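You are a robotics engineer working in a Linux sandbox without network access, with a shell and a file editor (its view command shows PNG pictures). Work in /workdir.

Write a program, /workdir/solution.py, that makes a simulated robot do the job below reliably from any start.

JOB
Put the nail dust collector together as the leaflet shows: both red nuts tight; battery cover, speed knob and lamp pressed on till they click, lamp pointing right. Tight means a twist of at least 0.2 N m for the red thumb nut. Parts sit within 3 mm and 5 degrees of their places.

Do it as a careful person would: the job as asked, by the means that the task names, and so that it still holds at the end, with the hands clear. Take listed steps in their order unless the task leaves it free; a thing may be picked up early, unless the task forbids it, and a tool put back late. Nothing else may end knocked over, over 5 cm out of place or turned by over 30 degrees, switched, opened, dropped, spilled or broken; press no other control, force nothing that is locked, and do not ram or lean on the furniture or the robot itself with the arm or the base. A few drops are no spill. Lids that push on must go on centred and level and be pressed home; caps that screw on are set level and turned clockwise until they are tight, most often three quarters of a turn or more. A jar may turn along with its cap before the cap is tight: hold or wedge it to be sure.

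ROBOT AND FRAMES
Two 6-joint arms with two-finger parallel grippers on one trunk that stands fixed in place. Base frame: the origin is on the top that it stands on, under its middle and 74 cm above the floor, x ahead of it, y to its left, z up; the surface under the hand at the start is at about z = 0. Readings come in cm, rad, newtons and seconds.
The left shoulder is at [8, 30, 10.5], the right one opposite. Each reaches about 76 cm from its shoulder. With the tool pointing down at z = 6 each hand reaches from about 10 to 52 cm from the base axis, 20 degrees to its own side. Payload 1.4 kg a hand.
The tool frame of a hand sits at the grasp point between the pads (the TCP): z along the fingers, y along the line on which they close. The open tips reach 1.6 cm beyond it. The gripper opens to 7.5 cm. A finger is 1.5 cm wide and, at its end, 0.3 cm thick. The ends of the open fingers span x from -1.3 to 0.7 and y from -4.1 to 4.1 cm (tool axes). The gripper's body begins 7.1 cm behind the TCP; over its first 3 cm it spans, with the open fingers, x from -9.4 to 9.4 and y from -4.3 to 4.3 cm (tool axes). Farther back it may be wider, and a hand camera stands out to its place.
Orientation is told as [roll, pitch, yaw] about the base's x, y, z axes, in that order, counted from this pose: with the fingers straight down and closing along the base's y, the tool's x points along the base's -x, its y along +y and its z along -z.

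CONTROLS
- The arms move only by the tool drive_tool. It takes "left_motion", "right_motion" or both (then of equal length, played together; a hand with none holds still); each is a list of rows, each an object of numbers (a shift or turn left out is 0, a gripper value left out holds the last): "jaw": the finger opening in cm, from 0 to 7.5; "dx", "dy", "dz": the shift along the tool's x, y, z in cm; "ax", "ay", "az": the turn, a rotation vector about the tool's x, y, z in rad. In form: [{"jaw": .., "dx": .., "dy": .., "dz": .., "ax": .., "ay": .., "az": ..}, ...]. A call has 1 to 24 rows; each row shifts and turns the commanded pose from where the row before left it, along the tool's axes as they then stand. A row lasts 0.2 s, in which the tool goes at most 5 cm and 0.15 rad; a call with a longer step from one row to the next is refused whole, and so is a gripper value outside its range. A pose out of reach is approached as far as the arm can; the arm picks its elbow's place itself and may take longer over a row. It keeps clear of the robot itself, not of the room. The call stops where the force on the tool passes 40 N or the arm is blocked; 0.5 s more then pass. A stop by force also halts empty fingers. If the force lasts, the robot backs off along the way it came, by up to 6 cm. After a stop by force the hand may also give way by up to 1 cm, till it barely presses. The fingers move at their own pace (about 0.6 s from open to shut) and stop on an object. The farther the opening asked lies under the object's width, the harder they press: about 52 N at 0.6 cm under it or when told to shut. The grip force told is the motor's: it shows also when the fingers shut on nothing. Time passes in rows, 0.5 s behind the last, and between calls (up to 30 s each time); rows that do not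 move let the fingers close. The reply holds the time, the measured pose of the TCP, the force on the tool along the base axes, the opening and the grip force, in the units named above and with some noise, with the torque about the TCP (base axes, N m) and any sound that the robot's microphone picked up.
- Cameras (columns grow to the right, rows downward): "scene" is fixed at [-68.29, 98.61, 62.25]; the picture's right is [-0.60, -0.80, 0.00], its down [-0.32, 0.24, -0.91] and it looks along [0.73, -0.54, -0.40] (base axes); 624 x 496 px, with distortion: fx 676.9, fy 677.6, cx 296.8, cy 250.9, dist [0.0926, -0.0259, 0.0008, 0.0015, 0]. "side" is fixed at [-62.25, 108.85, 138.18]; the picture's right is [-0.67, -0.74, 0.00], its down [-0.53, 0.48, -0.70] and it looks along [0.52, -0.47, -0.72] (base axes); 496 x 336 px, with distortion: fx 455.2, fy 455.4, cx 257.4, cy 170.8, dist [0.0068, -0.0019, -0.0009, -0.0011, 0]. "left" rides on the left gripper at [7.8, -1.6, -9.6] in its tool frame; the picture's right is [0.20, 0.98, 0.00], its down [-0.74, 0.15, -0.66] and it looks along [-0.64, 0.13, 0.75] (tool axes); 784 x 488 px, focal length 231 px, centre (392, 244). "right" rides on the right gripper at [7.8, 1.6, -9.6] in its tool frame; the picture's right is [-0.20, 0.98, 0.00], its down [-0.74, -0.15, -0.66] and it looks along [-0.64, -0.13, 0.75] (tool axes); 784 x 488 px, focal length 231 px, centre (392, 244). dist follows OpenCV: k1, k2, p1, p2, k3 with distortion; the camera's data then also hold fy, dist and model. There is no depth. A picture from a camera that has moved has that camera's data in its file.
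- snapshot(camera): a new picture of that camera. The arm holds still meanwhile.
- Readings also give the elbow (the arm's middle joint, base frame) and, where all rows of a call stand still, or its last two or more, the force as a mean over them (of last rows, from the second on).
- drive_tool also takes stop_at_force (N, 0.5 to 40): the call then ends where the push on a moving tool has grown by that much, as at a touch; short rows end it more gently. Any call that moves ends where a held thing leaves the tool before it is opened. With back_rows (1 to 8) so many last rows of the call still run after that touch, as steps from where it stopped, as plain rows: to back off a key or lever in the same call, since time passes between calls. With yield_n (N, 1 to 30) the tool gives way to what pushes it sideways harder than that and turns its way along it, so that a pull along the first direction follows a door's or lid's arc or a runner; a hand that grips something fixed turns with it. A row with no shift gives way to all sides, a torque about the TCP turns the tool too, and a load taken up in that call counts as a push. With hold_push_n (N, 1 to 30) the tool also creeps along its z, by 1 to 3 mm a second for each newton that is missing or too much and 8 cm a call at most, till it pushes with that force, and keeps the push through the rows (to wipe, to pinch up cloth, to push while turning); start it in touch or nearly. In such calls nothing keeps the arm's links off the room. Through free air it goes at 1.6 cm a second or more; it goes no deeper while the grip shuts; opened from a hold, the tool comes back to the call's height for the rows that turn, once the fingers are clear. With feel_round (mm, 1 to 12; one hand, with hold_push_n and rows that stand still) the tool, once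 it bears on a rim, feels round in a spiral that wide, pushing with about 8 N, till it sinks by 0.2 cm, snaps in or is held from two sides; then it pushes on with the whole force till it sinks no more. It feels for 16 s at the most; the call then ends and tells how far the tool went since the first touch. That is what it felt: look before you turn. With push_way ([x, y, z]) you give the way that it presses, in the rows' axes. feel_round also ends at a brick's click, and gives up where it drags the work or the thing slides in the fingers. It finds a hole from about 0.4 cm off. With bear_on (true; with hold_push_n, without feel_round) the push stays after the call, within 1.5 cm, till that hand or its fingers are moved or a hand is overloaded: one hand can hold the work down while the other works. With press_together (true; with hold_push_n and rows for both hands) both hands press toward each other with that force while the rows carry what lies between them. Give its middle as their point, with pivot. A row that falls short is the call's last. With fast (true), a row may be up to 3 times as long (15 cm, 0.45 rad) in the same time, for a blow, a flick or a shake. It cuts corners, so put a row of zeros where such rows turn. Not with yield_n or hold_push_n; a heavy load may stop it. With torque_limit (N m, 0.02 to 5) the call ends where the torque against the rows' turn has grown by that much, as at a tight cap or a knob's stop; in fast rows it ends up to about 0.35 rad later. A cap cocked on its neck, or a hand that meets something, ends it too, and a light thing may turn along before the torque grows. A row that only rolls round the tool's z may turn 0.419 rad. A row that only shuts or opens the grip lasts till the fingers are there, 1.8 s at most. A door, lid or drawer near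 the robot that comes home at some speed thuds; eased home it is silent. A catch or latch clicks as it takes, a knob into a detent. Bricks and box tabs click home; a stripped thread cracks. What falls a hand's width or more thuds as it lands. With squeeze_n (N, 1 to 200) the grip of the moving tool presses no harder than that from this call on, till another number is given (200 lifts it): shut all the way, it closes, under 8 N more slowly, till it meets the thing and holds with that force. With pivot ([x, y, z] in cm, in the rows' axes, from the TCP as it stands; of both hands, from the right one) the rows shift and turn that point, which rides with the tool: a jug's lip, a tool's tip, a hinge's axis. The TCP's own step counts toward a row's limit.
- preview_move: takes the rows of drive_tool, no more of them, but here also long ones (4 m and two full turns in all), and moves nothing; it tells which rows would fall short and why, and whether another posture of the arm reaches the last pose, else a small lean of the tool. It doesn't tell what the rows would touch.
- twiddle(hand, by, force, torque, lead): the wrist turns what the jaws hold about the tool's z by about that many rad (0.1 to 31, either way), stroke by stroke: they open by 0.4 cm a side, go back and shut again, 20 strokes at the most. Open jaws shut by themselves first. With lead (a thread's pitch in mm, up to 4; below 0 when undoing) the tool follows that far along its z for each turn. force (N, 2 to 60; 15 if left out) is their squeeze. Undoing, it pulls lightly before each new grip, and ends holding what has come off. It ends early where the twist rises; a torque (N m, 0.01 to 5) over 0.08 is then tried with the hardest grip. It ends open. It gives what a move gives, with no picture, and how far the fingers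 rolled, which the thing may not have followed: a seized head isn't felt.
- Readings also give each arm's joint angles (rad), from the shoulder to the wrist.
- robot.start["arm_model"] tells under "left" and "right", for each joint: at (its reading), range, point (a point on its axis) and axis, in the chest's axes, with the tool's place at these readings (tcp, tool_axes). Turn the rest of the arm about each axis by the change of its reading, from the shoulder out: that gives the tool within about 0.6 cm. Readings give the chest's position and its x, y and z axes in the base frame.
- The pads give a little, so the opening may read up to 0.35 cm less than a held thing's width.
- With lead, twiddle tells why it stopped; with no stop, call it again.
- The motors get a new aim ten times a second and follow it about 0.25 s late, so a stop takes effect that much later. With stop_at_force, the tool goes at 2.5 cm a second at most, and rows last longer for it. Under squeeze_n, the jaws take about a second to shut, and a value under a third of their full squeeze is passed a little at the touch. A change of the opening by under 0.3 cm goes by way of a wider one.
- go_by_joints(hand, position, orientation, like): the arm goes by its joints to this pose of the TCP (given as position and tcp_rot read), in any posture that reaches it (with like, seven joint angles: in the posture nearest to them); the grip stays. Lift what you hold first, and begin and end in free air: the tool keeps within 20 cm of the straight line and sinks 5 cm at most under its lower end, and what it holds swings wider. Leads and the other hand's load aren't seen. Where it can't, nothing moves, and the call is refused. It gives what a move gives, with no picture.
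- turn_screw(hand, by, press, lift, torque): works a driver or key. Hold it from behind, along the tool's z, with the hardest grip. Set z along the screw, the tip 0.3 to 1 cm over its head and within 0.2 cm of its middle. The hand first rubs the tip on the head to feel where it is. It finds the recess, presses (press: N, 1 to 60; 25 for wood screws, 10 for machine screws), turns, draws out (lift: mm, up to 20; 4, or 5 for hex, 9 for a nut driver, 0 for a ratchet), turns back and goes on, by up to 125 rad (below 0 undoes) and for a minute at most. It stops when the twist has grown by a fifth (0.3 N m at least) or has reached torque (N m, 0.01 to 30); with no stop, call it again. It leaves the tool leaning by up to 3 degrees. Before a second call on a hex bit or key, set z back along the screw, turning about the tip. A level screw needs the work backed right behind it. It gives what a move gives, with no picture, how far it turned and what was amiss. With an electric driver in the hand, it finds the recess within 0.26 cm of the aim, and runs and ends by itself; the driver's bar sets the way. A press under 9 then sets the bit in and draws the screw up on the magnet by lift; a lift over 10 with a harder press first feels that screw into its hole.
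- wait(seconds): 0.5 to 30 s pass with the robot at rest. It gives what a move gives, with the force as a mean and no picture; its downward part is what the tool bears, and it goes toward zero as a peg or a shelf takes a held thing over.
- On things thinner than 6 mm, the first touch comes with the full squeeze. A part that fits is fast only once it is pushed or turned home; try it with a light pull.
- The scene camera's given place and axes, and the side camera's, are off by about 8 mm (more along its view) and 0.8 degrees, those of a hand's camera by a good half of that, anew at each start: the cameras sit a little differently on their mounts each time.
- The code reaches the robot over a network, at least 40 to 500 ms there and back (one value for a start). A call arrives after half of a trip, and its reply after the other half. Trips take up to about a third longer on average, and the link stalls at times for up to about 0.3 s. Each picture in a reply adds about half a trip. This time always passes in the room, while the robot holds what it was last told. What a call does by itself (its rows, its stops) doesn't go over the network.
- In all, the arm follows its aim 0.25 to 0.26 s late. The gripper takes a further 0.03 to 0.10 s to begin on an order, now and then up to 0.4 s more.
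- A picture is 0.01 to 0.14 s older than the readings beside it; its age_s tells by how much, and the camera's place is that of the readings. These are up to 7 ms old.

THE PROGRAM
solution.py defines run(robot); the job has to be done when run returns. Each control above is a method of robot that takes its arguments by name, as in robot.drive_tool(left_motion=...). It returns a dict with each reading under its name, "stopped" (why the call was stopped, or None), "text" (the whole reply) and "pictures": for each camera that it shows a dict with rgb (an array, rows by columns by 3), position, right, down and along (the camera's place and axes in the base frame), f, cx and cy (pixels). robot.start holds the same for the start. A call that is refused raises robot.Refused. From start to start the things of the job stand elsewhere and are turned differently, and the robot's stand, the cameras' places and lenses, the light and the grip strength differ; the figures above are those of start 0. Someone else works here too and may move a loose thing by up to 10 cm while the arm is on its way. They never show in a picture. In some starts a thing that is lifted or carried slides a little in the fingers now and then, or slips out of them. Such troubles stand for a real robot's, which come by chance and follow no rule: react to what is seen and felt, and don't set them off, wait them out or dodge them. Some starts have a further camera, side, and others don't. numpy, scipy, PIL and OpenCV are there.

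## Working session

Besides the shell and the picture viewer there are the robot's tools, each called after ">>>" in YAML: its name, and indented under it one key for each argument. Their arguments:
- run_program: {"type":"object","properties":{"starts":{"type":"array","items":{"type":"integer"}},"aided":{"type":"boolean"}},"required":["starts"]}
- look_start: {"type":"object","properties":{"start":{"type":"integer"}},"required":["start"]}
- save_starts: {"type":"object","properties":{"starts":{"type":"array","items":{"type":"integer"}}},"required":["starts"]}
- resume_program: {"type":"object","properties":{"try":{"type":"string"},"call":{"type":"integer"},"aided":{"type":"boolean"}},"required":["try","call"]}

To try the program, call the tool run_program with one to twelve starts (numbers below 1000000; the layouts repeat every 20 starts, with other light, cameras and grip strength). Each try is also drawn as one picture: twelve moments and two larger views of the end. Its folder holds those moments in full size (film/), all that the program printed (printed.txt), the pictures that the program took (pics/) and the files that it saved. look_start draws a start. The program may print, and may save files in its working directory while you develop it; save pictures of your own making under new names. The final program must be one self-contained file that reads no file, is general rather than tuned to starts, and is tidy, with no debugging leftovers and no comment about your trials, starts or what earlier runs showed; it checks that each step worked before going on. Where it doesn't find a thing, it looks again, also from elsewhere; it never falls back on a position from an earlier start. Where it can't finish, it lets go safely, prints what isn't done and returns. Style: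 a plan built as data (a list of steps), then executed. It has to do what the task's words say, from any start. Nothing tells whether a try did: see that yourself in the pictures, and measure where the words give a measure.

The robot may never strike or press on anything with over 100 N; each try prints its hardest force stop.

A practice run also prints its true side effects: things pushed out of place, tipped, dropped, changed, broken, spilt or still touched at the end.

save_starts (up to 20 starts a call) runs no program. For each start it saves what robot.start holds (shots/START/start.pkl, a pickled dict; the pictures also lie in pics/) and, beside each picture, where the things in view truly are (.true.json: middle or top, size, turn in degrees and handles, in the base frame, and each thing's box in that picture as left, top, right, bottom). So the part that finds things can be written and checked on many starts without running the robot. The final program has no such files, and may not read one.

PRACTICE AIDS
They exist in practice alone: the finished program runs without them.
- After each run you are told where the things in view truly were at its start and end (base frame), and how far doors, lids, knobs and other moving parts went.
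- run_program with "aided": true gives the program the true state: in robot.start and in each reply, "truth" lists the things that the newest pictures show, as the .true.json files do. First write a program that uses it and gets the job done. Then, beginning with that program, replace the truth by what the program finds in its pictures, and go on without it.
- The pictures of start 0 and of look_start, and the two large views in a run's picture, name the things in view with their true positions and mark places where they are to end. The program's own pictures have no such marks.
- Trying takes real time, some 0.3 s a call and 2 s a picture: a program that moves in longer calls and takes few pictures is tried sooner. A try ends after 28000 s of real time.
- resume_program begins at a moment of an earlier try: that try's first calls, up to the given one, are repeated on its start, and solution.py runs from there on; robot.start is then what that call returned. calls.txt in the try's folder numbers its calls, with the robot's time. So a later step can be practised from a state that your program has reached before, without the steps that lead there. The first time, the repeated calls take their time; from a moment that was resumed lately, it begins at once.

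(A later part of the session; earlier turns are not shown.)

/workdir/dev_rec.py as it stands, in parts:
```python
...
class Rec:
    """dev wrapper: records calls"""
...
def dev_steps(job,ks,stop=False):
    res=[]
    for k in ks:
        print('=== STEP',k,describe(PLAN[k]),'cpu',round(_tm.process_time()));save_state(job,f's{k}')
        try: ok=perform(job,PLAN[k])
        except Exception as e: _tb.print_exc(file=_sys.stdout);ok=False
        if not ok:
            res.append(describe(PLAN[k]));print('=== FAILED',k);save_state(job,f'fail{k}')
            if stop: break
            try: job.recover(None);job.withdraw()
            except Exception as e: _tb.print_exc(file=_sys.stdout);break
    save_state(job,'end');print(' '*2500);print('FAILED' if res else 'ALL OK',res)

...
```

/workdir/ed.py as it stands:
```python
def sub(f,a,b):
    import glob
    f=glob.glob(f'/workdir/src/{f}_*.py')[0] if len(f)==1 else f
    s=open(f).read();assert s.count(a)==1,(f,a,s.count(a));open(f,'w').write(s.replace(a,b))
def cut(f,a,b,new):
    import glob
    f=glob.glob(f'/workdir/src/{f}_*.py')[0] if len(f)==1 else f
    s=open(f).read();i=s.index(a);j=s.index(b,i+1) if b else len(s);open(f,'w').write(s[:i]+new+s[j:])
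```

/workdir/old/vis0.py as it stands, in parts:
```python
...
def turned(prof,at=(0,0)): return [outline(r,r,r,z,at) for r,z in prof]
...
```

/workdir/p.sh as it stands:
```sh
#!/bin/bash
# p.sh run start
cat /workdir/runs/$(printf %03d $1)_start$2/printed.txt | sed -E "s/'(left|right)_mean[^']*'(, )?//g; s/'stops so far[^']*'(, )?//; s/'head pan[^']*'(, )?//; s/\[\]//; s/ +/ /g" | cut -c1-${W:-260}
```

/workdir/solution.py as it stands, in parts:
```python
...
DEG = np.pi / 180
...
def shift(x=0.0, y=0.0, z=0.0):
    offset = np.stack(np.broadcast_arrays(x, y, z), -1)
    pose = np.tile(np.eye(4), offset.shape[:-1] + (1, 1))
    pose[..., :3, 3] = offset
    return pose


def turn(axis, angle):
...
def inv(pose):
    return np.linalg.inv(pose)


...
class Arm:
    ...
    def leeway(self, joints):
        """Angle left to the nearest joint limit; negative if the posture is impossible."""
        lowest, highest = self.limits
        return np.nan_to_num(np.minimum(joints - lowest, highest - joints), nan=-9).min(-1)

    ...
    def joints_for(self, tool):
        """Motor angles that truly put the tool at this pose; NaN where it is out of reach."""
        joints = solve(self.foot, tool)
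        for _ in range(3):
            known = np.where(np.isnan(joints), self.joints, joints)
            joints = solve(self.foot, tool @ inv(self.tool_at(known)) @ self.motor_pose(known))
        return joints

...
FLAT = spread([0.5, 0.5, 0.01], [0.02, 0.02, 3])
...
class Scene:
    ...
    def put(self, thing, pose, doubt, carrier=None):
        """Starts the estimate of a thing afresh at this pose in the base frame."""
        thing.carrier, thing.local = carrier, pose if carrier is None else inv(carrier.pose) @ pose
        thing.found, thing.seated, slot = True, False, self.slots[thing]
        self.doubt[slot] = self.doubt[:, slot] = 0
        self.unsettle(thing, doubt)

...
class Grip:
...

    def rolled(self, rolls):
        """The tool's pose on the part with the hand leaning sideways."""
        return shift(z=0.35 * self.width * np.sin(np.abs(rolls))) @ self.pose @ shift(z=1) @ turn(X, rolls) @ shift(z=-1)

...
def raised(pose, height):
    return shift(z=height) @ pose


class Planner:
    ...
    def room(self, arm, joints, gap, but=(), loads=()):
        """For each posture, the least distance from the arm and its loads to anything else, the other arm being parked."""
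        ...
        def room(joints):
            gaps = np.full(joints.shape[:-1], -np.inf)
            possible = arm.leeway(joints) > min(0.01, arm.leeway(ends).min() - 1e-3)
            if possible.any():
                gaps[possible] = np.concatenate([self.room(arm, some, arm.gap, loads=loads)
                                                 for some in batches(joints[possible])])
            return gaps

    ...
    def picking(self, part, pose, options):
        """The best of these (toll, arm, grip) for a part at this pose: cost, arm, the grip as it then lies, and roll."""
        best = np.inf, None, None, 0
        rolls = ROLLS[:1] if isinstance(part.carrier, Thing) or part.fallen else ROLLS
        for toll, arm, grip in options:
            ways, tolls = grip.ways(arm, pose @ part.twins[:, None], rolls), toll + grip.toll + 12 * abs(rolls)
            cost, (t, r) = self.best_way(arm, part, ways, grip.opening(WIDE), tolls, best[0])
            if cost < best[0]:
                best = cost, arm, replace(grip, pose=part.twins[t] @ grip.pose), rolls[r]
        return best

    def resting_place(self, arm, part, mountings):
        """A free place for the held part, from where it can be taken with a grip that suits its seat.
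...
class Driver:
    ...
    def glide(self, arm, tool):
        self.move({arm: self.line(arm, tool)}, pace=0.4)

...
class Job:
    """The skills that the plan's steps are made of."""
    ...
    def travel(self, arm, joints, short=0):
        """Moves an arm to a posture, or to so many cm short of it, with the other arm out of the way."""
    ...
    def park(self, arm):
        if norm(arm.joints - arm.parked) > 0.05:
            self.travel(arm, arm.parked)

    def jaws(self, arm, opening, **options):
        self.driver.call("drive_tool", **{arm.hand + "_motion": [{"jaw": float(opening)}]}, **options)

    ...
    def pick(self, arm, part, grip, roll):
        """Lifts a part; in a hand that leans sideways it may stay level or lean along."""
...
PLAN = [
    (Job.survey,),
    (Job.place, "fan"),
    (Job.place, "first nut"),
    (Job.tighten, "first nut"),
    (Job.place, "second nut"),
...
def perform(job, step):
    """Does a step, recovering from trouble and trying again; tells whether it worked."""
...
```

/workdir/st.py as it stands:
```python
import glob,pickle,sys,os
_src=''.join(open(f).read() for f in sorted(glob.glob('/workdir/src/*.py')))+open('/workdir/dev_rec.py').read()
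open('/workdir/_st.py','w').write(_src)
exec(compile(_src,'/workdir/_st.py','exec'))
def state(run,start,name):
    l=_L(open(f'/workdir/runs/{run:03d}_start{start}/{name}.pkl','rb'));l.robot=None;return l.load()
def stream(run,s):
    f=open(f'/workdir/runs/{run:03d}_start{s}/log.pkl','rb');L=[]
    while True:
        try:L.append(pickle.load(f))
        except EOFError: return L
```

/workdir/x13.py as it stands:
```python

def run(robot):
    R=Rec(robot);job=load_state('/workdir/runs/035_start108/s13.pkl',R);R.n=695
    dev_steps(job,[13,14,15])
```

>>> resume_program:
  try: "035_start108"
  call: 695
  aided: true

```text
start 108: the program ran to its end; ended at 1559 s after 158 calls; force stops 1, the hardest at 40 N; side effects: none; picture: runs/036_start108/film.png
truly, at the start (base frame, cm): dust collector housing middle [29.3, 18.7, 4.8], turned -86.0 degrees; fan unit middle [27.2, -8.8, 2.0], turned -89.0 degrees; pleated filter middle [13.3, 49.5, 1.3], turned 71.0 degrees; metal grille middle [41.0, 55.1, 0.9], turned -125.0 degrees; battery pack middle [28.4, -27.1, 1.2], turned 78.0 degrees; dust brush middle [47.7, -1.4, 3.4], turned 82.0 degrees; wrist rest middle [60.6, -16.3, 1.7], turned -48.0 degrees; red thumb nut middle [9.9, -0.5, 0.8], turned -115.0 degrees; red thumb nut middle [19.3, -9.1, 0.8], turned 1.0 degrees; battery cover middle [40.2, -21.4, 0.9], turned -125.0 degrees; speed knob middle [43.5, -6.9, 0.9], turned -104.0 degrees; clip-on lamp middle [44.1, -32.9, 4.9], turned 8.0 degrees; dust collector leaflet middle [62.8, 18.8, 13.3], turned -92.0 degrees
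truly, at the end (base frame, cm): dust collector housing middle [29.3, 18.8, 4.8], turned -86.0 degrees; fan unit middle [26.9, 18.6, 2.9], turned -86.0 degrees; pleated filter middle [26.8, 18.6, 6.5], turned -86.0 degrees; metal grille middle [26.9, 18.7, 8.8], turned 94.0 degrees; battery pack middle [25.8, 32.4, 8.7], turned -85.0 degrees; dust brush middle [40.2, -1.3, 1.6], turned 105.0 degrees; wrist rest middle [36.5, 19.4, 10.2], turned 94.0 degrees; battery cover middle [25.8, 32.4, 9.4], turned 94.0 degrees; speed knob middle [24.9, 4.6, 9.5], turned -71.0 degrees; clip-on lamp middle [34.0, 31.3, 13.5], turned -86.0 degrees; sealed white polish bottle middle [-17.4, -46.3, 2.9], turned -158.0 degrees; sealed teal polish bottle middle [-17.4, -39.3, 3.6], turned -169.0 degrees
                                                                                                                                                                                                                                                                                                                                                                                                                                                                                                                                                                                                                                                                                                                                                                                                                                                                                                                                                                                                                                                                                                                                                                                                                                                                                                                                                                                                                                                                                                                                                                                                                                                               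                                                                                                                                                                                                                                                                                                                                                                                                                                                                                                                                                                                                                                                                                                                                                                                                                                       
FAILED ['place brush', 'inspect grille, battery cover, speed knob, wrist rest, lamp, brush']
```

```bash
cd /workdir && W=230 bash p.sh 36 108 | grep -v "^ #" | head -50
```

```text
=== STEP 13 place brush cpu 4
STATE s13 call 695
 > brush PICK right 21 0 3.58 
 look #699 nudge [ 0.00 0.00 0.00 0.00 0.00 0.00] brush 0.06/0.01/284
place brush: the brush is not where it should be
 look #701 nudge [ 0.04 0.03 0.05 -0.07 -0.05 -0.23] housing 0.77/0.68/612| grille 0.69/0.37/203| brush 0.02/0.00/127| rest 0.82/0.53/330[ 0.02 -0.02 -0.07 -0.01 0.15 -0.08]| knob 0.88/0.37/86
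 look #703 nudge [-0.00 -0.03 -0.01 0.05 -0.01 0.07] housing 0.92/0.53/116| brush 0.07/0.01/105
 look #705 nudge [-0.07 -0.03 0.02 -0.09 -0.00 0.04] housing 0.94/0.81/733| grille 0.82/0.69/366| cover 0.92/0.37/257| brush 0.12/0.00/134| rest 0.77/0.62/358| knob 0.89/0.67/189| lamp 0.73/0.56/158
 look #707 nudge [ 0.04 -0.01 0.03 -0.07 0.05 0.11] housing 0.89/0.73/243| grille 0.81/0.95/123| brush 0.12/0.01/125| rest 0.78/0.86/140
 > brush FOUND [ 0.08 0.09 0.38 0.17 0.19] [43.40 -0.97 1.15] True T[ 7.16 4.53] z-8.82 yaw-169 tilt84
 > brush JUDGE [ 6.82 7.63 -6.32 83.27 7.88 -3.02] -5.2 False T[ 7.16 4.53] z-8.82 yaw-169 tilt84
 > brush PICK right 45 0 3.58 T[ 7.16 4.53] z-8.82 yaw-169 tilt84
 look #710 nudge [-0.03 -0.03 -0.06 -0.27 0.05 -0.16] housing 0.89/0.88/503| grille 0.99/0.43/256| brush 0.74/0.31/202| rest 0.77/0.77/343| knob 0.94/0.50/191
 look #712 nudge [-0.05 0.04 -0.10 -0.09 -0.13 0.11] housing 0.93/0.14/328| brush 0.82/0.06/162
place brush: the right arm was held up (it lags behind)
place brush: the right arm was held up (it lags behind)
 > brush PICK right 52 0 3.58 T[ 7.16 4.53] z-8.82 yaw-169 tilt84
 look #719 nudge [-0.05 -0.01 0.07 -0.01 0.01 -0.08] housing 0.90/0.86/528| grille 0.93/0.45/432| brush 0.73/0.39/212| rest 0.82/0.81/590
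place brush: the right arm was held up (it lags behind)
 > brush PICK right 52 0 3.58 T[ 7.16 4.53] z-8.82 yaw-169 tilt84
 look #725 nudge [-0.01 -0.02 0.07 -0.04 -0.01 -0.13] housing 0.91/0.85/573| grille 0.92/0.46/436| brush 0.70/0.36/214| rest 0.83/0.81/562
place brush: the right arm was held up (it lags behind)
 > brush PICK right 52 0 3.58 T[ 7.16 4.53] z-8.82 yaw-169 tilt84
 look #731 nudge [-0.08 -0.03 0.04 0.01 0.11 0.03] housing 0.91/0.84/562| brush 0.74/0.44/219| rest 0.86/0.80/564
place brush: the right arm was held up (stopped in row 12 (right hand): the force on the tool passed its limit at 40 N (the readings are from after the stop); the commanded pose is now the measured one)
 > brush PICK right 52 0 3.58 T[ 7.16 4.53] z-8.82 yaw-169 tilt84
 look #737 nudge [-0.04 -0.01 0.07 -0.05 -0.03 -0.11] housing 0.89/0.84/510| grille 0.93/0.45/422| brush 0.75/0.36/205| rest 0.87/0.83/589
place brush: the right arm was held up (it lags behind)
 > brush PICK right 52 0 3.58 T[ 7.16 4.53] z-8.82 yaw-169 tilt84
 look #743 nudge [-0.03 0.01 0.05 0.05 -0.03 -0.11] housing 0.92/0.86/526| grille 0.93/0.46/430| brush 0.75/0.39/213| rest 0.83/0.81/582
 look #745 nudge [-0.07 0.00 -0.13 -0.11 -0.14 -0.10] housing 0.81/0.16/301| brush 0.66/0.14/175[-0.00 0.05 0.02 -0.13 -0.02 0.00]
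place brush: the right arm was held up (it lags behind)
place brush: the right arm was held up (it lags behind)
 > brush PICK left 45 0 3.58 T[ 7.16 4.53] z-8.82 yaw-169 tilt84
 look #752 nudge [-0.03 -0.03 0.03 -0.29 -0.06 0.03] housing 0.90/0.97/627| grille 0.99/0.41/140| brush 0.62/0.32/202[-0.00 -0.03 -0.05 -0.04 -0.01 0.00]| rest 0.79/0.84/279| knob 0.91/0.61/214| lamp 0.75/0.53/190
place brush: the left arm was held up (it lags behind)
 > brush PICK left 45 0 3.58 T[ 7.16 4.53] z-8.82 yaw-169 tilt84
 look #759 nudge [ 0.03 0.02 -0.07 -0.06 -0.11 0.14] housing 0.89/0.96/599| grille 1.00/0.43/148| brush 0.46/0.27/185| rest 0.77/0.84/244| lamp 0.70/0.51/142
place brush: the left arm was held up (it lags behind)
 > brush PICK left 45 0 3.58 T[ 7.16 4.53] z-8.82 yaw-169 tilt84
 look #766 nudge [ 0.03 0.05 -0.04 -0.13 -0.12 0.04] housing 0.91/0.95/758| grille 0.95/0.38/173| brush 0.58/0.36/195| rest 0.79/0.84/261| lamp 0.74/0.51/145
place brush: the left arm was held up (it lags behind)
=== FAILED 13
STATE fail13 call 767
=== STEP 14 inspect grille, battery cover, speed knob, wrist rest, lamp, brush cpu 29
STATE s14 call 769
 > brush PICK left 45 0 3.58 T[ 7.16 4.53] z-8.82 yaw-169 tilt84
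 look #773 nudge [-0.00 0.07 -0.04 -0.15 -0.11 0.09] housing 0.91/0.95/592| brush 0.60/0.30/198| rest 0.80/0.80/278| lamp 0.75/0.48/177
inspect grille, battery cover, speed knob, wrist rest, lamp, brush: the left arm was held up (it lags behind)
 > brush PICK left 45 0 3.58 T[ 7.16 4.53] z-8.82 yaw-169 tilt84
```

```bash
cd /workdir; W=170 bash p.sh 36 108 | grep -E "^ #(70[89]|71[0-9]|72[0-7]|732|75[1-4]) "; cat /tmp/c.txt | grep -c . ; grep -E '!!|ERR' /tmp/c.txt; python lk.py 36 108 710,712,719,752 1
```

```text
 #708 t1142.1 r [34.29 -1.86 8.91] F [0.8, -0.3, 2.4] [-0.03, 0.0, 0.04] g 5.36 0.1 
 #709 t1142.9 r [34.31 -1.91 8.90] F [-0.8, 0.0, 1.4] [-0.03, -0.05, 0.0] g 5.36 0.0 
 #711 t1146.9 r [34.35 -2.21 2.55] F [-12.7, -10.3, 24.6] [-0.83, 0.26, -0.41] g 5.34 0.0 
 #713 t1149.0 r [34.79 -2.29 2.20] F [-20.0, -12.0, 27.3] [-0.81, 0.21, -0.51] g 5.34 0.1 
 #714 t1154.6 r [ 19.31 -48.90 20.83] F [3.1, 0.4, 2.6] [0.03, 0.05, -0.06] g 5.36 0.0 
 #715 t1155.6 r [ 18.05 -48.79 19.08] F [-0.1, -0.2, 0.8] [0.02, 0.03, -0.02] g 5.36 0.1 
 #716 t1157.0 r [ 18.44 -49.91 24.17] F [-1.5, -2.0, 0.7] [-0.04, -0.03, 0.02] g 5.36 0.0 
 #717 t1163.0 r [35.08 -1.88 8.70] F [0.5, 0.0, 1.8] [0.0, 0.02, 0.01] g 5.36 0.1 
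 #718 t1163.8 r [35.08 -1.88 8.69] F [0.6, -0.3, 1.7] [-0.01, 0.05, 0.03] g 5.36 0.1 
 #720 t1167.7 r [34.89 -1.75 2.61] F [-9.0, -7.8, 22.0] [-0.73, 0.16, -0.29] g 5.34 0.0 
 #721 t1173.2 r [ 27.84 -51.63 31.16] F [3.1, -1.1, 4.4] [0.03, 0.04, -0.1] g 5.36 0.0 
 #722 t1174.8 r [ 19.22 -49.51 22.61] F [3.2, -1.9, 3.5] [0.05, 0.06, -0.06] g 5.36 0.2 
 #723 t1181.2 r [35.11 -2.00 8.24] F [-0.4, 0.4, 1.2] [-0.02, 0.04, -0.02] g 5.36 0.0 
 #724 t1182.0 r [35.11 -2.00 8.24] F [0.4, -0.8, 1.0] [-0.04, 0.0, 0.0] g 5.36 0.1 
 #726 t1186.0 r [35.04 -2.09 2.55] F [-11.2, -7.5, 25.6] [-0.82, 0.15, -0.38] g 5.34 0.1 
 #727 t1191.5 r [ 25.56 -51.18 28.75] F [2.8, -0.1, 3.0] [0.02, 0.0, -0.05] g 5.36 0.0 
 #732 t1203.7 r [34.98 -1.94 2.78] F [-1.0, -1.0, -0.3] [0.04, -0.05, 0.03] g 5.36 0.0 stopped in row 12 (right hand): the force on the tool passed its limit at 40 N (the
 #751 t1257.2 l [34.27 -2.22 8.45] F [0.3, 0.2, -0.4] [0.01, 0.05, -0.04] g 5.36 0.0 
 #753 t1261.7 l [34.34 -2.23 2.48] F [-0.1, -5.3, 9.4] [-0.2, 0.07, -0.03] g 5.3 0.0 
 #754 t1267.3 l [ 42.04 51.33 33.54] F [-2.8, -3.1, -5.6] [0.01, -0.06, 0.06] g 5.36 0.0 
11
```

View /workdir/v/a.png

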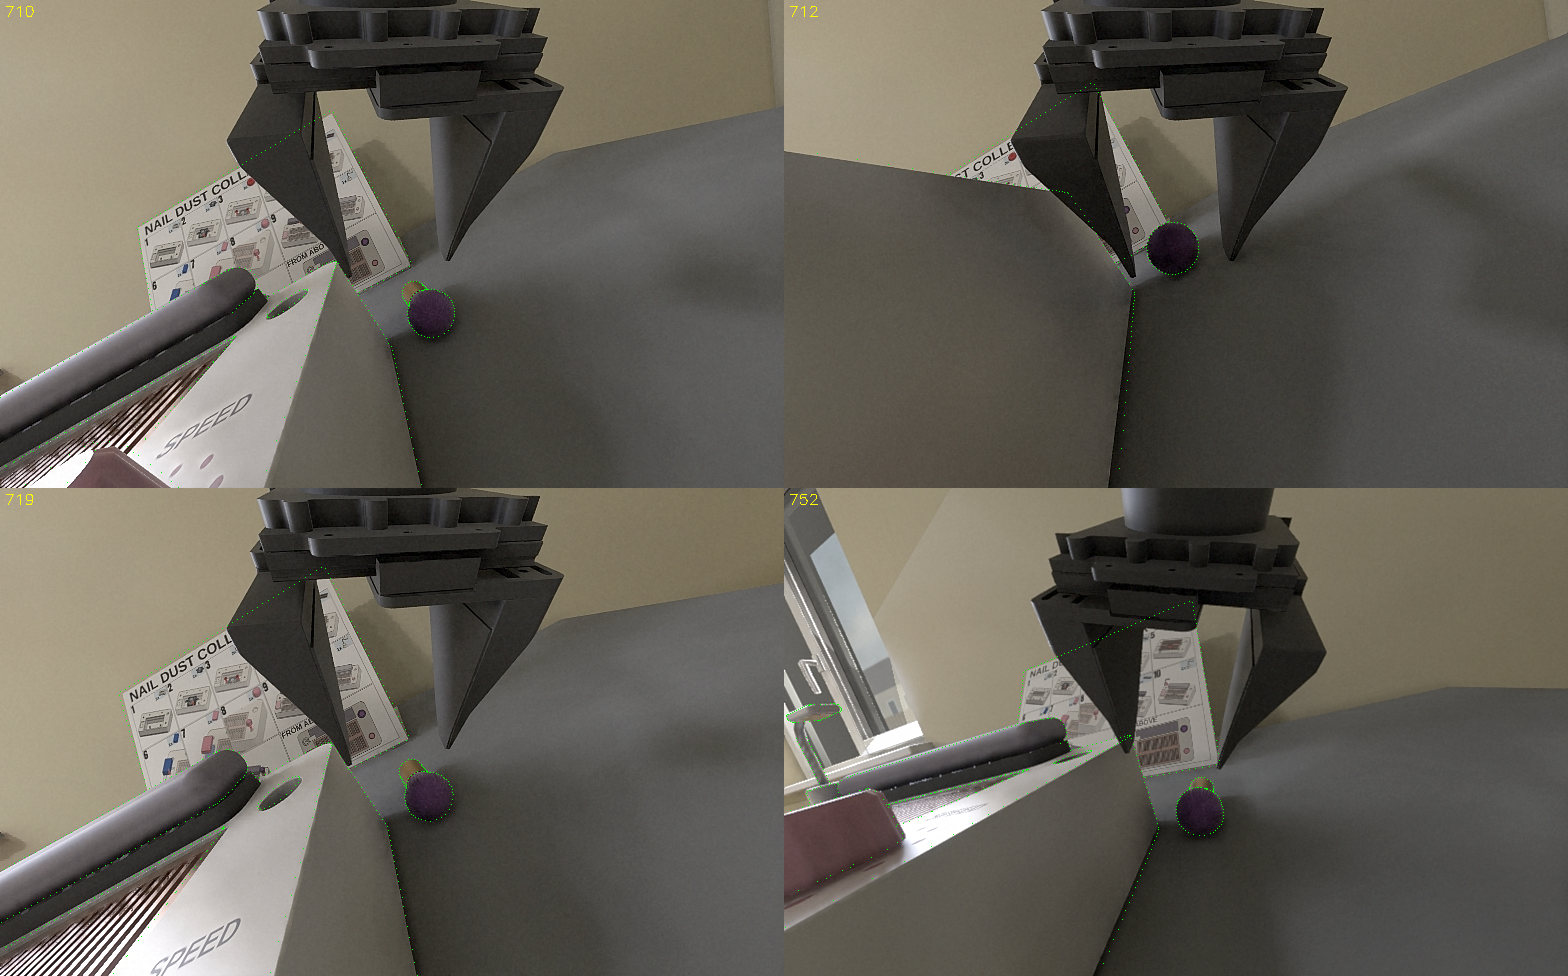

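```bash
cd /workdir && cat > e12.py <<'E'
from ed import *
sub('i',"best = cost, arm, replace(grip, pose=part.twins[t] @ grip.pose), rolls[r]","best = cost, arm, grip.turned(part.twins[t]), rolls[r]")
sub('h','''    def rolled(self, rolls):''','''    def turned(self, twin):
        return replace(self, pose=twin @ self.pose, standoff=twin @ self.standoff @ inv(twin))

    def rolled(self, rolls):''')
E
python e12.py; cat src/*.py dev_rec.py x13.py > solution.py; cat /tmp/c.txt | cut -c1-60
```

```text
Traceback (most recent call last):
  File "/workdir/t59.py", line 20, in <module>
    run,st=map(int,a.split(':'));R=Fake(run,st);job=Job(R);F
                                                    ~~~^^^
  File "/workdir/_st.py", line 1497, in __init__
    self.arms = [Arm(hand, robot.start) for hand in SIDES]
                 ~~~^^^^^^^^^^^^^^^^^^^
  File "/workdir/_st.py", line 469, in __init__
    self.told_mount = self.mount = inv(self.read_pose(start)
                                                            
KeyError: 'left'
```

>>> resume_program:
  try: "035_start108"
  call: 695
  aided: true

```text
start 108: the program ran to its end; ended at 1212 s after 62 calls; force stops 0; side effects: none; picture: runs/037_start108/film.png
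truly, at the start (base frame, cm): dust collector housing middle [29.3, 18.7, 4.8], turned -86.0 degrees; fan unit middle [27.2, -8.8, 2.0], turned -89.0 degrees; pleated filter middle [13.3, 49.5, 1.3], turned 71.0 degrees; metal grille middle [41.0, 55.1, 0.9], turned -125.0 degrees; battery pack middle [28.4, -27.1, 1.2], turned 78.0 degrees; dust brush middle [47.7, -1.4, 3.4], turned 82.0 degrees; wrist rest middle [60.6, -16.3, 1.7], turned -48.0 degrees; red thumb nut middle [9.9, -0.5, 0.8], turned -115.0 degrees; red thumb nut middle [19.3, -9.1, 0.8], turned 1.0 degrees; battery cover middle [40.2, -21.4, 0.9], turned -125.0 degrees; speed knob middle [43.5, -6.9, 0.9], turned -104.0 degrees; clip-on lamp middle [44.1, -32.9, 4.9], turned 8.0 degrees; dust collector leaflet middle [62.8, 18.8, 13.3], turned -92.0 degrees
truly, at the end (base frame, cm): dust collector housing middle [29.3, 18.8, 4.8], turned -86.0 degrees; pleated filter middle [26.8, 18.6, 6.5], turned -86.0 degrees; metal grille middle [26.9, 18.7, 8.8], turned 94.0 degrees; dust brush middle [35.4, 5.5, 10.9], turned 135.0 degrees; wrist rest middle [36.5, 19.4, 10.2], turned 94.0 degrees; battery cover middle [25.8, 32.4, 9.4], turned 94.0 degrees; speed knob middle [24.9, 4.6, 9.5], turned -71.0 degrees; clip-on lamp middle [34.0, 31.3, 13.5], turned -86.0 degrees; sealed white polish bottle middle [-17.4, -46.3, 2.9], turned -158.0 degrees; sealed teal polish bottle middle [-17.4, -39.3, 3.6], turned -169.0 degrees
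                                                                                                                                                                                                                                                                                                                                                                                                                                                                                                                                                                                                                                                                                                                                                                                                                                                                                                                                                                                                                                                                                                                                                                                                                                                                                                                                                                                                                                                                                                                                                                                                                                                                                                                                                                                                                                                                                                                                                                                                                                                                                                                                                                                                                                                                                                                                                                                                                                                                                                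                                                                                         
ALL OK []
```

```bash
cd /workdir && W=210 bash p.sh 37 108 | sed -n '12,200p' | grep -vE "^ #" | grep -v " ins " | cut -c1-210 | head -34; python lk.py 37 108 712,714,720,722 1 2>&1 | tail -1; ls runs | grep -E "^03[0-3]" | tr '\n' ' '
```

```text
 look #703 nudge [-0.01 -0.02 -0.02 0.03 -0.04 0.05] housing 0.88/0.48/115| brush 0.07/0.01/103
 look #705 nudge [ 0.01 0.10 0.05 -0.12 -0.05 -0.05] housing 0.91/0.79/784| grille 0.89/0.71/500| cover 0.93/0.40/258| brush 0.08/0.00/134| rest 0.77/0.63/350| knob 0.91/0.73/189| lamp 0.75/0.56/155[ 0.02 0.06 
 look #707 nudge [ 0.07 -0.00 0.02 -0.04 0.05 0.14] housing 0.90/0.70/178| grille 0.73/0.95/132| brush 0.11/0.01/123| rest 0.78/0.83/148
 > brush FOUND [ 0.13 0.37 0.14 0.21] [43.39 -0.99 1.15] True T[ 7.16 4.53] z-8.82 yaw-169 tilt84
 > brush JUDGE [ 6.82 7.66 -6.32 83.23 8.03 -2.87] -5.2 False T[ 7.16 4.53] z-8.82 yaw-169 tilt84
 > brush PICK right 45 0 3.58 T[ 7.16 4.53] z-8.82 yaw-169 tilt84
 look #710 nudge [ 0.02 -0.00 0.03 -0.18 -0.12 -0.22] housing 0.92/0.77/476| grille 0.90/0.40/386| brush 0.73/0.55/232| rest 0.77/0.59/596
 look #712 nudge [-0.07 0.01 -0.01 0.02 -0.01 0.00] housing 0.90/0.96/711| brush 0.69/0.31/193| rest 0.90/0.74/253
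 look #714 nudge [ 0.01 -0.01 -0.05 -0.17 -0.09 0.18] housing 0.93/0.13/384| brush 0.67/0.25/208
 look #718 nudge [-0.02 -0.01 -0.02 -0.12 -0.09 0.10] housing 0.91/0.17/418| brush 0.79/0.47/193[-0.03 0.04 -0.04 0.27 -0.05 0.07]| rest 0.93/0.50/158
 > brush RELAY 2.7049487137113086 4.568573832912066 T[ 7.45 4.41] z-7.52 yaw-168 tilt83
 look #720 nudge [ 0.02 0.04 0.01 0.05 -0.05 -0.07] housing 0.84/0.81/497| brush 0.76/0.92/194[ 0.04 -0.06 0.01 0.04 -0.29 0.10]| knob 0.99/0.46/238
 look #725 nudge [ 0.01 0.03 0.00 -0.12 -0.06 -0.05] housing 0.73/0.97/671| brush 0.78/0.72/192[-0.09 -0.25 -0.00 0.00 0.00 0.00]| knob 0.93/0.33/321
 > brush PICK left 14 0 3.58 T[ 9.78 -19.71] z-7.52 yaw-159 tilt0
 look #729 nudge [ 0.02 0.01 -0.02 0.03 0.15 0.16] housing 0.93/0.81/554| grille 0.97/0.59/341| brush 0.78/0.92/219| rest 0.87/0.88/267| knob 0.82/0.98/189
 look #731 nudge [-0.00 -0.03 0.04 -0.15 0.07 0.22] housing 0.96/0.99/636| brush 0.78/0.91/260[-0.05 -0.02 0.00 -0.00 0.00 -0.00]| knob 0.92/0.91/265
 look #733 nudge [ 0.03 -0.08 -0.06 -0.28 0.01 0.25] housing 0.87/0.99/553| brush 0.74/0.93/294
 look #737 nudge [-0.01 -0.03 0.02 -0.34 0.03 0.25] housing 0.88/0.98/568| brush 0.74/0.90/250[-0.13 -0.04 -0.05 -0.37 0.42 0.01]| knob 0.94/0.76/126
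 look #739 nudge [-0.02 -0.00 0.05 0.10 -0.09 0.03] housing 0.99/0.66/451| grille 0.87/0.65/267| brush 0.87/0.89/250[ 0.00 0.05 -0.06 0.33 -0.20 -0.05]| rest 0.92/0.83/480| knob 0.61/0.95/247
 look #741 nudge [-0.00 -0.02 0.04 -0.00 -0.03 -0.04] housing 0.98/0.52/413| grille 0.88/0.51/370| brush 0.74/0.85/250[ 0.02 0.01 -0.04 -0.01 0.05 0.08]| rest 0.86/0.86/668| knob 0.77/0.95/253
 look #746 nudge [-0.00 0.03 0.04 0.09 -0.05 -0.05] housing 0.97/0.48/405| grille 0.90/0.55/421| brush 0.82/0.88/206[-0.02 -0.04 -0.02 -0.03 -0.12 -0.01]| rest 0.91/0.87/707| knob 0.80/0.94/275
 look #750 nudge [-0.00 0.02 0.03 0.03 -0.03 -0.06] housing 0.98/0.51/353| grille 0.91/0.64/323| brush 0.78/0.92/227[-0.01 -0.07 -0.02 0.01 -0.36 -0.02]| rest 0.82/0.85/619| knob 0.75/0.96/245
 > brush JUDGE [-0.07 0.04 -0.02 -0.35 0.08 0.00] -0.01 True T[ 0.04 0.22] z-0.02 yaw-139 tilt0
=== STEP 14 inspect grille, battery cover, speed knob, wrist rest, lamp, brush cpu 18
STATE s14 call 750
 look #752 nudge [-0.08 -0.03 0.03 0.20 0.01 -0.04] housing 0.93/0.92/973| grille 0.92/0.58/609| cover 0.94/0.79/400| brush 0.84/0.93/108[-0.03 -0.05 0.01 0.04 -0.04 -0.01]| rest 0.87/0.92/382| knob 0.82/0.90/7
 look #754 nudge [-0.01 -0.05 0.03 0.05 0.00 0.08] housing 0.98/0.92/538| grille 0.85/0.56/666| cover 0.88/0.57/237| brush 0.79/0.87/167| rest 0.86/0.89/539| knob 0.79/0.91/208| lamp 0.68/0.80/313
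 look #756 nudge [-0.05 -0.10 -0.03 0.04 0.02 0.20] housing 0.89/0.78/1589| grille 0.87/0.45/869| cover 0.91/0.94/260| brush 0.83/0.85/173| rest 0.89/0.89/419| knob 0.82/0.89/208| lamp 0.73/0.72/184
 > grille FOUND [ 0.45 0.47] [ 26.72 18.32 7.98] False T[-0.07 0.07] z-0.03 yaw-180 tilt0
 > grille JUDGE [-0.06 0.00 0.10 0.23 0.09 0.01] 0.15 True T[-0.07 0.07] z-0.03 yaw-180 tilt0
 > battery cover FOUND [ 0.71 0.71] [ 25.81 31.91 8.38] False T[-0.16 -0.07] z-0.04 yaw-180 tilt0
 > battery cover JUDGE [-0.03 0.14 -0.11 0.08 -0.50 -0.10] -0.08 True T[-0.16 -0.07] z-0.04 yaw-180 tilt0
 > speed knob FOUND [ 0.74 0.73] [ 24.84 4.35 8.55] False T[ 0.21 0.06] z0.01 yaw15 tilt0
 > speed knob JUDGE [ 0.07 0.01 0.02 -0.12 0.33 0.01] 0.03 True T[ 0.21 0.06] z0.01 yaw15 tilt0
KeyError: 722
030_start50 030_start53 030_start54 030_start55 030_start56 030_start57 030_start58 030_start59 030_start60 030_start62 030_start64 030_start67 031_start61 031_start63 031_start65 031_start66 031_start68 031_start69 031_start71 031_start72 031_start74 031_start75 031_start76 031_start78 032_start75 033_start56 033_start65 033_start72 033_start78 033_start80 033_start82 033_start84 033_start87 033_start90 033_start93 033_start97 033_start99 
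```

```bash
cd /workdir && cat > x15.py <<'E'

def run(robot):
    R=Rec(robot);job=Job(R);perform(job,PLAN[0]);g=np.random.default_rng()
    for n in ('lamp','brush'):
        p=job.parts[n]
        try:
            _,arm,grip,roll=job.planner.picking(p,p.pose,[(0,a,x) for a in job.arms for x in p.grips]);job.pick(arm,p,grip,roll)
            P=job.planner.resting_place(arm,p,[(0,arm,p.grip)])
            for _ in range(60):
                a=g.uniform(0,6.3);T=raised(P,1.3)@turn(Z,a)@turn(X,38*DEG)@turn(Z,-a)@inv(p.local);j=arm.joints_for(T)
                B=T@shift(z=-5);jb=arm.joints_for(B)
                if arm.leeway(j)>.06 and arm.leeway(jb)>.06 and T[2,2]<-.6 and job.planner.room(arm,np.array([j,jb]),7.5,[p]).min()>.2:break
            job.travel(arm,j);job.jaws(arm,7.5);R.wait(seconds=1);job.driver.glide(arm,B);job.scene.put(p,P,FLAT);p.found=False;job.park(arm);p.found=True
            print('TOPPLED',n)
        except Exception as e: _tb.print_exc(file=_sys.stdout)
        dev_steps(job,[12 if n=='lamp' else 13])
    dev_steps(job,[15])
E
cat src/*.py dev_rec.py x15.py > solution.py; sed -i "s/print(' '\*2500);print('FAILED' if res/print(' '*1500);print('FAILED' if res/" dev_rec.py; export OMP_NUM_THREADS=1; (python t59.py $(ls runs | grep -E "^03[13]" | sed 's/^0//;s/_start/:/') > /tmp/c.txt 2>&1 &)
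```

```text
(no output)
```

>>> run_program:
  starts: [41,42,43,44,45,46]
  aided: true

```text
start 41: the program ran to its end; ended at 451 s after 209 calls; force stops 0; side effects: none; picture: runs/038_start41/film.png
truly, at the start (base frame, cm): dust collector housing middle [37.7, 23.0, 4.8], turned -86.0 degrees; fan unit middle [21.2, -11.6, 2.0], turned -168.0 degrees; pleated filter middle [20.7, 50.1, 1.3], turned -177.0 degrees; metal grille middle [51.4, 56.1, 0.9], turned -38.0 degrees; battery pack middle [22.2, -25.7, 1.2], turned -78.0 degrees; dust brush middle [51.5, -33.1, 3.4], turned -72.0 degrees; wrist rest middle [49.3, -11.5, 1.7], turned -90.0 degrees; red thumb nut middle [14.1, 14.0, 0.8], turned -74.0 degrees; red thumb nut middle [65.1, -7.3, 0.8], turned -32.0 degrees; battery cover middle [37.4, -12.3, 0.9], turned 75.0 degrees; speed knob middle [36.6, -1.4, 0.9], turned -129.0 degrees; clip-on lamp middle [43.7, -26.9, 4.9], turned -12.0 degrees; dust collector leaflet middle [63.1, 18.8, 13.3], turned -90.0 degrees
truly, at the end (base frame, cm): dust collector housing middle [37.7, 23.0, 4.8], turned -86.0 degrees; fan unit middle [21.2, -11.6, 2.0], turned -168.0 degrees; pleated filter middle [20.7, 50.1, 1.3], turned -177.0 degrees; metal grille middle [51.4, 56.1, 0.9], turned -38.0 degrees; battery pack middle [22.2, -25.7, 1.2], turned -78.0 degrees; dust brush middle [43.7, 9.6, 10.9], turned -85.0 degrees; wrist rest middle [49.3, -11.5, 1.7], turned -90.0 degrees; red thumb nut middle [14.1, 14.0, 0.8], turned -74.0 degrees; red thumb nut middle [65.1, -7.3, 0.8], turned -32.0 degrees; battery cover middle [37.4, -12.3, 0.9], turned 75.0 degrees; speed knob middle [36.6, -1.4, 0.9], turned -129.0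 degrees; clip-on lamp middle [42.4, 35.6, 13.5], turned -86.0 degrees; sealed white polish bottle middle [-17.4, -46.3, 2.9], turned -158.0 degrees; sealed teal polish bottle middle [-17.4, -39.3, 3.6], turned -169.0 degrees
                                                                                                                                                                                                                                                                                                                                                                                                                                                                                                                                                                                                                                                                                                                                                                                                                                                                                                                                                                                                                                                                                                                                                                                                                                                                                                                                                                                                                                                                                                                                                                                                                                                                                                                                                                                                                                                                                                                                                                                                                                                                                                                                                                                                                                                              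                                                                                                                                                                                                                                                                                                                           
ALL OK []

start 42: the program ran to its end; ended at 1198 s after 465 calls; force stops 0; side effects: none; picture: runs/038_start42/film.png
truly, at the start (base frame, cm): dust collector housing middle [26.1, -6.3, 4.8], turned -16.0 degrees; fan unit middle [28.6, -32.7, 2.0], turned -88.0 degrees; pleated filter middle [24.2, 27.0, 1.3], turned -96.0 degrees; metal grille middle [55.3, 27.9, 0.9], turned -150.0 degrees; battery pack middle [11.5, -50.5, 1.2], turned 26.0 degrees; dust brush middle [30.7, -65.5, 3.4], turned 46.0 degrees; wrist rest middle [57.1, -49.1, 1.7], turned -114.0 degrees; red thumb nut middle [21.0, -53.5, 0.8], turned -26.0 degrees; red thumb nut middle [17.9, -39.2, 0.8], turned -109.0 degrees; battery cover middle [36.8, -47.0, 0.9], turned -93.0 degrees; speed knob middle [39.1, -34.7, 0.9], turned 18.0 degrees; clip-on lamp middle [28.7, -49.2, 4.9], turned 96.0 degrees; sealed red polish bottle middle [-17.4, -62.3, 3.6], turned -180.0 degrees; sealed teal polish bottle middle [-17.4, -69.3, 3.6], turned -169.0 degrees; dust collector leaflet middle [59.0, -10.2, 13.3], turned -94.0 degrees; sealed white polish bottle middle [-17.4, -76.3, 2.9], turned -158.0 degrees
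truly, at the end (base frame, cm): dust collector housing middle [26.1, -6.3, 4.8], turned -16.0 degrees; fan unit middle [28.6, -33.3, 2.0], turned -88.0 degrees; pleated filter middle [24.2, 27.0, 1.3], turned -96.0 degrees; metal grille middle [55.3, 27.9, 0.9], turned -150.0 degrees; battery pack middle [11.5, -50.5, 1.2], turned 26.0 degrees; dust brush middle [40.7, -5.3, 10.9], turned 75.0 degrees; wrist rest middle [57.1, -49.1, 1.7], turned -114.0 degrees; red thumb nut middle [21.0, -53.5, 0.8], turned -26.0 degrees; red thumb nut middle [17.9, -39.2, 0.8], turned -109.0 degrees; battery cover middle [36.8, -47.0, 0.9], turned -93.0 degrees; speed knob middle [39.1, -34.7, 0.9], turned 18.0 degrees; clip-on lamp middle [11.4, -29.0, 1.7], turned 1.0 degrees; folded purple t-shirt middle [26.6, 82.3, 0.9], turned -91.0 degrees; sealed red polish bottle middle [-17.4, -62.3, 3.6], turned -180.0 degrees
                                                                                                                                                                                                                                                                                                                                                                                                                                                                                                                                                                                                                                                                                                                                                                                                                                                                                                                                                                                                                                                                                                                                                                                                                                                                                                                                                                                                                                                                                                                                   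                                                                                                                                                                                                                                                                                                                                                                                                                                                                                                                                                                                                                                                                                                                                                                                                                                                                                                                                                                                                                                                      
ALL OK []

start 43: the program ran to its end; ended at 330 s after 189 calls; force stops 0; side effects: none; picture: runs/038_start43/film.png
truly, at the start (base frame, cm): dust collector housing middle [24.7, 5.4, 4.8], turned 176.0 degrees; fan unit middle [17.5, -19.1, 2.0], turned -10.0 degrees; pleated filter middle [22.7, 28.8, 1.3], turned -1.0 degrees; metal grille middle [48.7, 53.0, 0.9], turned 135.0 degrees; battery pack middle [23.6, -32.1, 1.2], turned -3.0 degrees; dust brush middle [46.1, -25.7, 3.4], turned -85.0 degrees; wrist rest middle [55.2, -21.2, 1.7], turned 90.0 degrees; red thumb nut middle [38.0, -12.0, 0.8], turned -60.0 degrees; red thumb nut middle [29.9, -21.5, 0.8], turned 161.0 degrees; battery cover middle [38.3, -27.3, 0.9],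 turned -81.0 degrees; speed knob middle [40.2, -20.1, 0.9], turned 52.0 degrees; clip-on lamp middle [37.6, -42.0, 4.9], turned 157.0 degrees; dust collector leaflet middle [61.0, 14.8, 13.3], turned -92.0 degrees
truly, at the end (base frame, cm): dust collector housing middle [24.7, 5.4, 4.8], turned 176.0 degrees; fan unit middle [17.5, -19.1, 2.0], turned -10.0 degrees; pleated filter middle [22.7, 28.8, 1.3], turned -1.0 degrees; metal grille middle [48.7, 53.0, 0.9], turned 135.0 degrees; battery pack middle [23.6, -32.1, 1.2], turned -3.0 degrees; dust brush middle [10.6, 1.2, 10.9], turned 79.0 degrees; wrist rest middle [55.2, -21.2, 1.7], turned 90.0 degrees; red thumb nut middle [38.0, -12.0, 0.8], turned -60.0 degrees; red thumb nut middle [29.9, -21.5, 0.8], turned 161.0 degrees; battery cover middle [38.3, -27.3, 0.9], turned -81.0 degrees; speed knob middle [40.2, -20.1, 0.9], turned 52.0 degrees; clip-on lamp middle [36.5, -1.0, 13.5], turned 176.0 degrees; sealed teal polish bottle middle [-17.4, -49.3, 3.6], turned -169.0 degrees; sealed white polish bottle middle [-17.4, -56.3, 2.9], turned -158.0 degrees; sealed red polish bottle middle [-17.4, -42.3, 3.6], turned -180.0 degrees
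                                                                                                                                                                                                                                                                                                                                                                                                                                                                                                                                                                                                                                                                                                                                                                                                                                                                                                                                                                                                                                                                                                                                                                                                                                                                                                                                                                                                                                                                                                                                                                                                                                                                                                                                                                                                                                                                                                                                                                                                                                                                                                                                                                                                                                                                                                                                                                                                                                                                                                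                                                                                         
ALL OK []

start 44: the program ran to its end; ended at 349 s after 164 calls; force stops 0; side effects: none; picture: runs/038_start44/film.png
truly, at the start (base frame, cm): dust collector housing middle [33.1, 23.5, 4.8], turned 4.0 degrees; fan unit middle [11.2, -12.9, 2.0], turned 172.0 degrees; pleated filter middle [26.7, 50.5, 1.3], turned -130.0 degrees; metal grille middle [54.2, 47.5, 0.9], turned 169.0 degrees; battery pack middle [33.5, -30.1, 1.2], turned 80.0 degrees; dust brush middle [16.0, 3.4, 3.4], turned 139.0 degrees; wrist rest middle [34.6, 3.5, 1.7], turned 24.0 degrees; red thumb nut middle [13.0, -33.4, 0.8], turned 3.0 degrees; red thumb nut middle [32.8, -16.8, 0.8], turned -66.0 degrees; battery cover middle [44.8, -33.4, 0.9], turned -144.0 degrees; speed knob middle [44.4, -25.4, 0.9], turned 152.0 degrees; clip-on lamp middle [28.1, -40.5, 4.9], turned -174.0 degrees; dust collector leaflet middle [61.9, 7.2, 13.3], turned -90.0 degrees
truly, at the end (base frame, cm): dust collector housing middle [33.1, 23.5, 4.8], turned 4.0 degrees; fan unit middle [11.2, -12.9, 2.0], turned 172.0 degrees; pleated filter middle [26.7, 50.5, 1.3], turned -130.0 degrees; metal grille middle [54.2, 47.5, 0.9], turned 169.0 degrees; battery pack middle [33.5, -30.1, 1.2], turned 80.0 degrees; dust brush middle [46.6, 29.6, 10.9], turned 118.0 degrees; wrist rest middle [34.6, 3.5, 1.7], turned 24.0 degrees; red thumb nut middle [12.9, -33.4, 0.8], turned 3.0 degrees; red thumb nut middle [32.8, -16.8, 0.8], turned -66.0 degrees; battery cover middle [44.8, -33.4, 0.9], turned -144.0 degrees; speed knob middle [44.4, -25.4, 0.9], turned 152.0 degrees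; clip-on lamp middle [16.2, -30.4, 1.5], turned -15.0 degrees
                                                                                                                                                                                                                                                                                                                                                                                                                                                                                                                                                                                                                                                                                                                                                                                                                                                                                                                                                                                                                                                                                                                                                                                                                                                                                                                                                                                                                                                                                                                                                                                                                                                                                                                                                                                                                                                                                                                                                                                                                                                                                                                                                                                                                                                                                                                                                                                                                                 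                                                                                                                                                        
ALL OK []

start 45: the program ran to its end; ended at 400 s after 197 calls; force stops 0; side effects: none; picture: runs/038_start45/film.png
truly, at the start (base frame, cm): dust collector housing middle [35.1, 19.6, 4.8], turned -88.0 degrees; fan unit middle [18.8, -7.6, 2.0], turned -141.0 degrees; pleated filter middle [17.9, 50.6, 1.3], turned -18.0 degrees; metal grille middle [45.2, 60.5, 0.9], turned -63.0 degrees; battery pack middle [17.0, -19.9, 1.2], turned -75.0 degrees; dust brush middle [13.2, 11.1, 3.4], turned 12.0 degrees; wrist rest middle [48.3, -11.1, 1.7], turned -92.0 degrees; red thumb nut middle [62.8, -14.1, 0.8], turned -16.0 degrees; red thumb nut middle [49.1, 16.8, 0.8], turned -140.0 degrees; battery cover middle [34.5, -8.1, 0.9], turned -102.0 degrees; speed knob middle [41.2, -1.0, 0.9], turned -29.0 degrees; clip-on lamp middle [39.2, -29.8, 4.9], turned -158.0 degrees; dust collector leaflet middle [62.2, 14.3, 13.3], turned -90.0 degrees
truly, at the end (base frame, cm): dust collector housing middle [35.1, 19.6, 4.8], turned -88.0 degrees; fan unit middle [18.8, -7.6, 2.0], turned -141.0 degrees; pleated filter middle [17.9, 50.6, 1.3], turned -18.0 degrees; metal grille middle [45.2, 60.5, 0.9], turned -63.0 degrees; battery pack middle [17.0, -19.9, 1.2], turned -75.0 degrees; dust brush middle [40.5, 6.0, 10.9], turned -151.0 degrees; wrist rest middle [48.3, -11.1, 1.7], turned -92.0 degrees; red thumb nut middle [62.8, -14.1, 0.8], turned -16.0 degrees; red thumb nut middle [49.1, 16.8, 0.8], turned -140.0 degrees; battery cover middle [34.3, -7.9, 0.9], turned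 -102.0 degrees; speed knob middle [41.2, -1.0, 0.9], turned -29.0 degrees; clip-on lamp middle [40.3, 31.9, 13.5], turned -89.0 degrees; sealed white polish bottle middle [-17.4, -46.3, 2.9], turned -158.0 degrees; sealed teal polish bottle middle [-17.4, -39.3, 3.6], turned -169.0 degrees
                                                                                                                                                                                                                                                                                                                                                                                                                                                                                                                                                                                                                                                                                                                                                                                                                                                                                                                                                                                                                                                                                                                                                                                                                                                                                                                                                                                                                                                                                                                                                                                                                                                                                                                                                                                                                                                                                                                                                                                                                                                                                                                                                                                            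                                                                                                                                                                                                                                                                                                                                                                                             
ALL OK []

start 46: the program ran to its end; ended at 511 s after 224 calls; force stops 0; side effects: none; picture: runs/038_start46/film.png
truly, at the start (base frame, cm): dust collector housing middle [31.9, 21.2, 4.8], turned -104.0 degrees; fan unit middle [17.2, -7.9, 2.0], turned -104.0 degrees; pleated filter middle [21.6, 54.8, 1.3], turned 134.0 degrees; metal grille middle [58.4, 56.2, 0.9], turned -66.0 degrees; battery pack middle [22.4, -27.1, 1.2], turned 16.0 degrees; dust brush middle [54.2, -7.2, 3.4], turned -45.0 degrees; wrist rest middle [49.1, -23.2, 1.7], turned -73.0 degrees; red thumb nut middle [43.1, -2.2, 0.8], turned -155.0 degrees; red thumb nut middle [36.6, -5.9, 0.8], turned 56.0 degrees; battery cover middle [33.2, -20.0, 0.9], turned -84.0 degrees; speed knob middle [36.0, -0.5, 0.9], turned 104.0 degrees; clip-on lamp middle [36.2, -29.1, 4.9], turned -100.0 degrees; dust collector leaflet middle [62.9, 20.3, 13.3], turned -89.0 degrees
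truly, at the end (base frame, cm): dust collector housing middle [31.9, 21.2, 4.8], turned -104.0 degrees; fan unit middle [17.2, -7.9, 2.0], turned -104.0 degrees; pleated filter middle [21.6, 54.8, 1.3], turned 134.0 degrees; metal grille middle [58.4, 56.2, 0.9], turned -66.0 degrees; battery pack middle [22.4, -27.1, 1.2], turned 17.0 degrees; dust brush middle [33.5, 6.7, 10.9], turned 121.0 degrees; wrist rest middle [49.1, -23.2, 1.7], turned -73.0 degrees; red thumb nut middle [43.1, -2.2, 0.8], turned -155.0 degrees; red thumb nut middle [36.9, -5.7, 0.8], turned 51.0 degrees; battery cover middle [33.2, -20.1, 0.9], turned -84.0 degrees; speed knob middle [36.0, -0.5, 0.9], turned 104.0 degrees; clip-on lamp middle [40.2, 31.7, 13.5], turned -104.0 degrees; sealed white polish bottle middle [-17.4, -46.3, 2.9], turned -158.0 degrees; sealed teal polish bottle middle [-17.4, -39.3, 3.6], turned -169.0 degrees
                                                                                                                                                                                                                                                                                                                                                                                                                                                                                                                                                                                                                                                                                                                                                                                                                                                                                                                                                                                                                                                                                                                                                                                                                                                                                                                                                                                                                                                                                                                           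                                                                                                                                                                                                                                                                                                                                                                                                                                                                                                                                                                                                                                                                                                                                                                                                                                                                                                                                                                                                                                                              
ALL OK []
```

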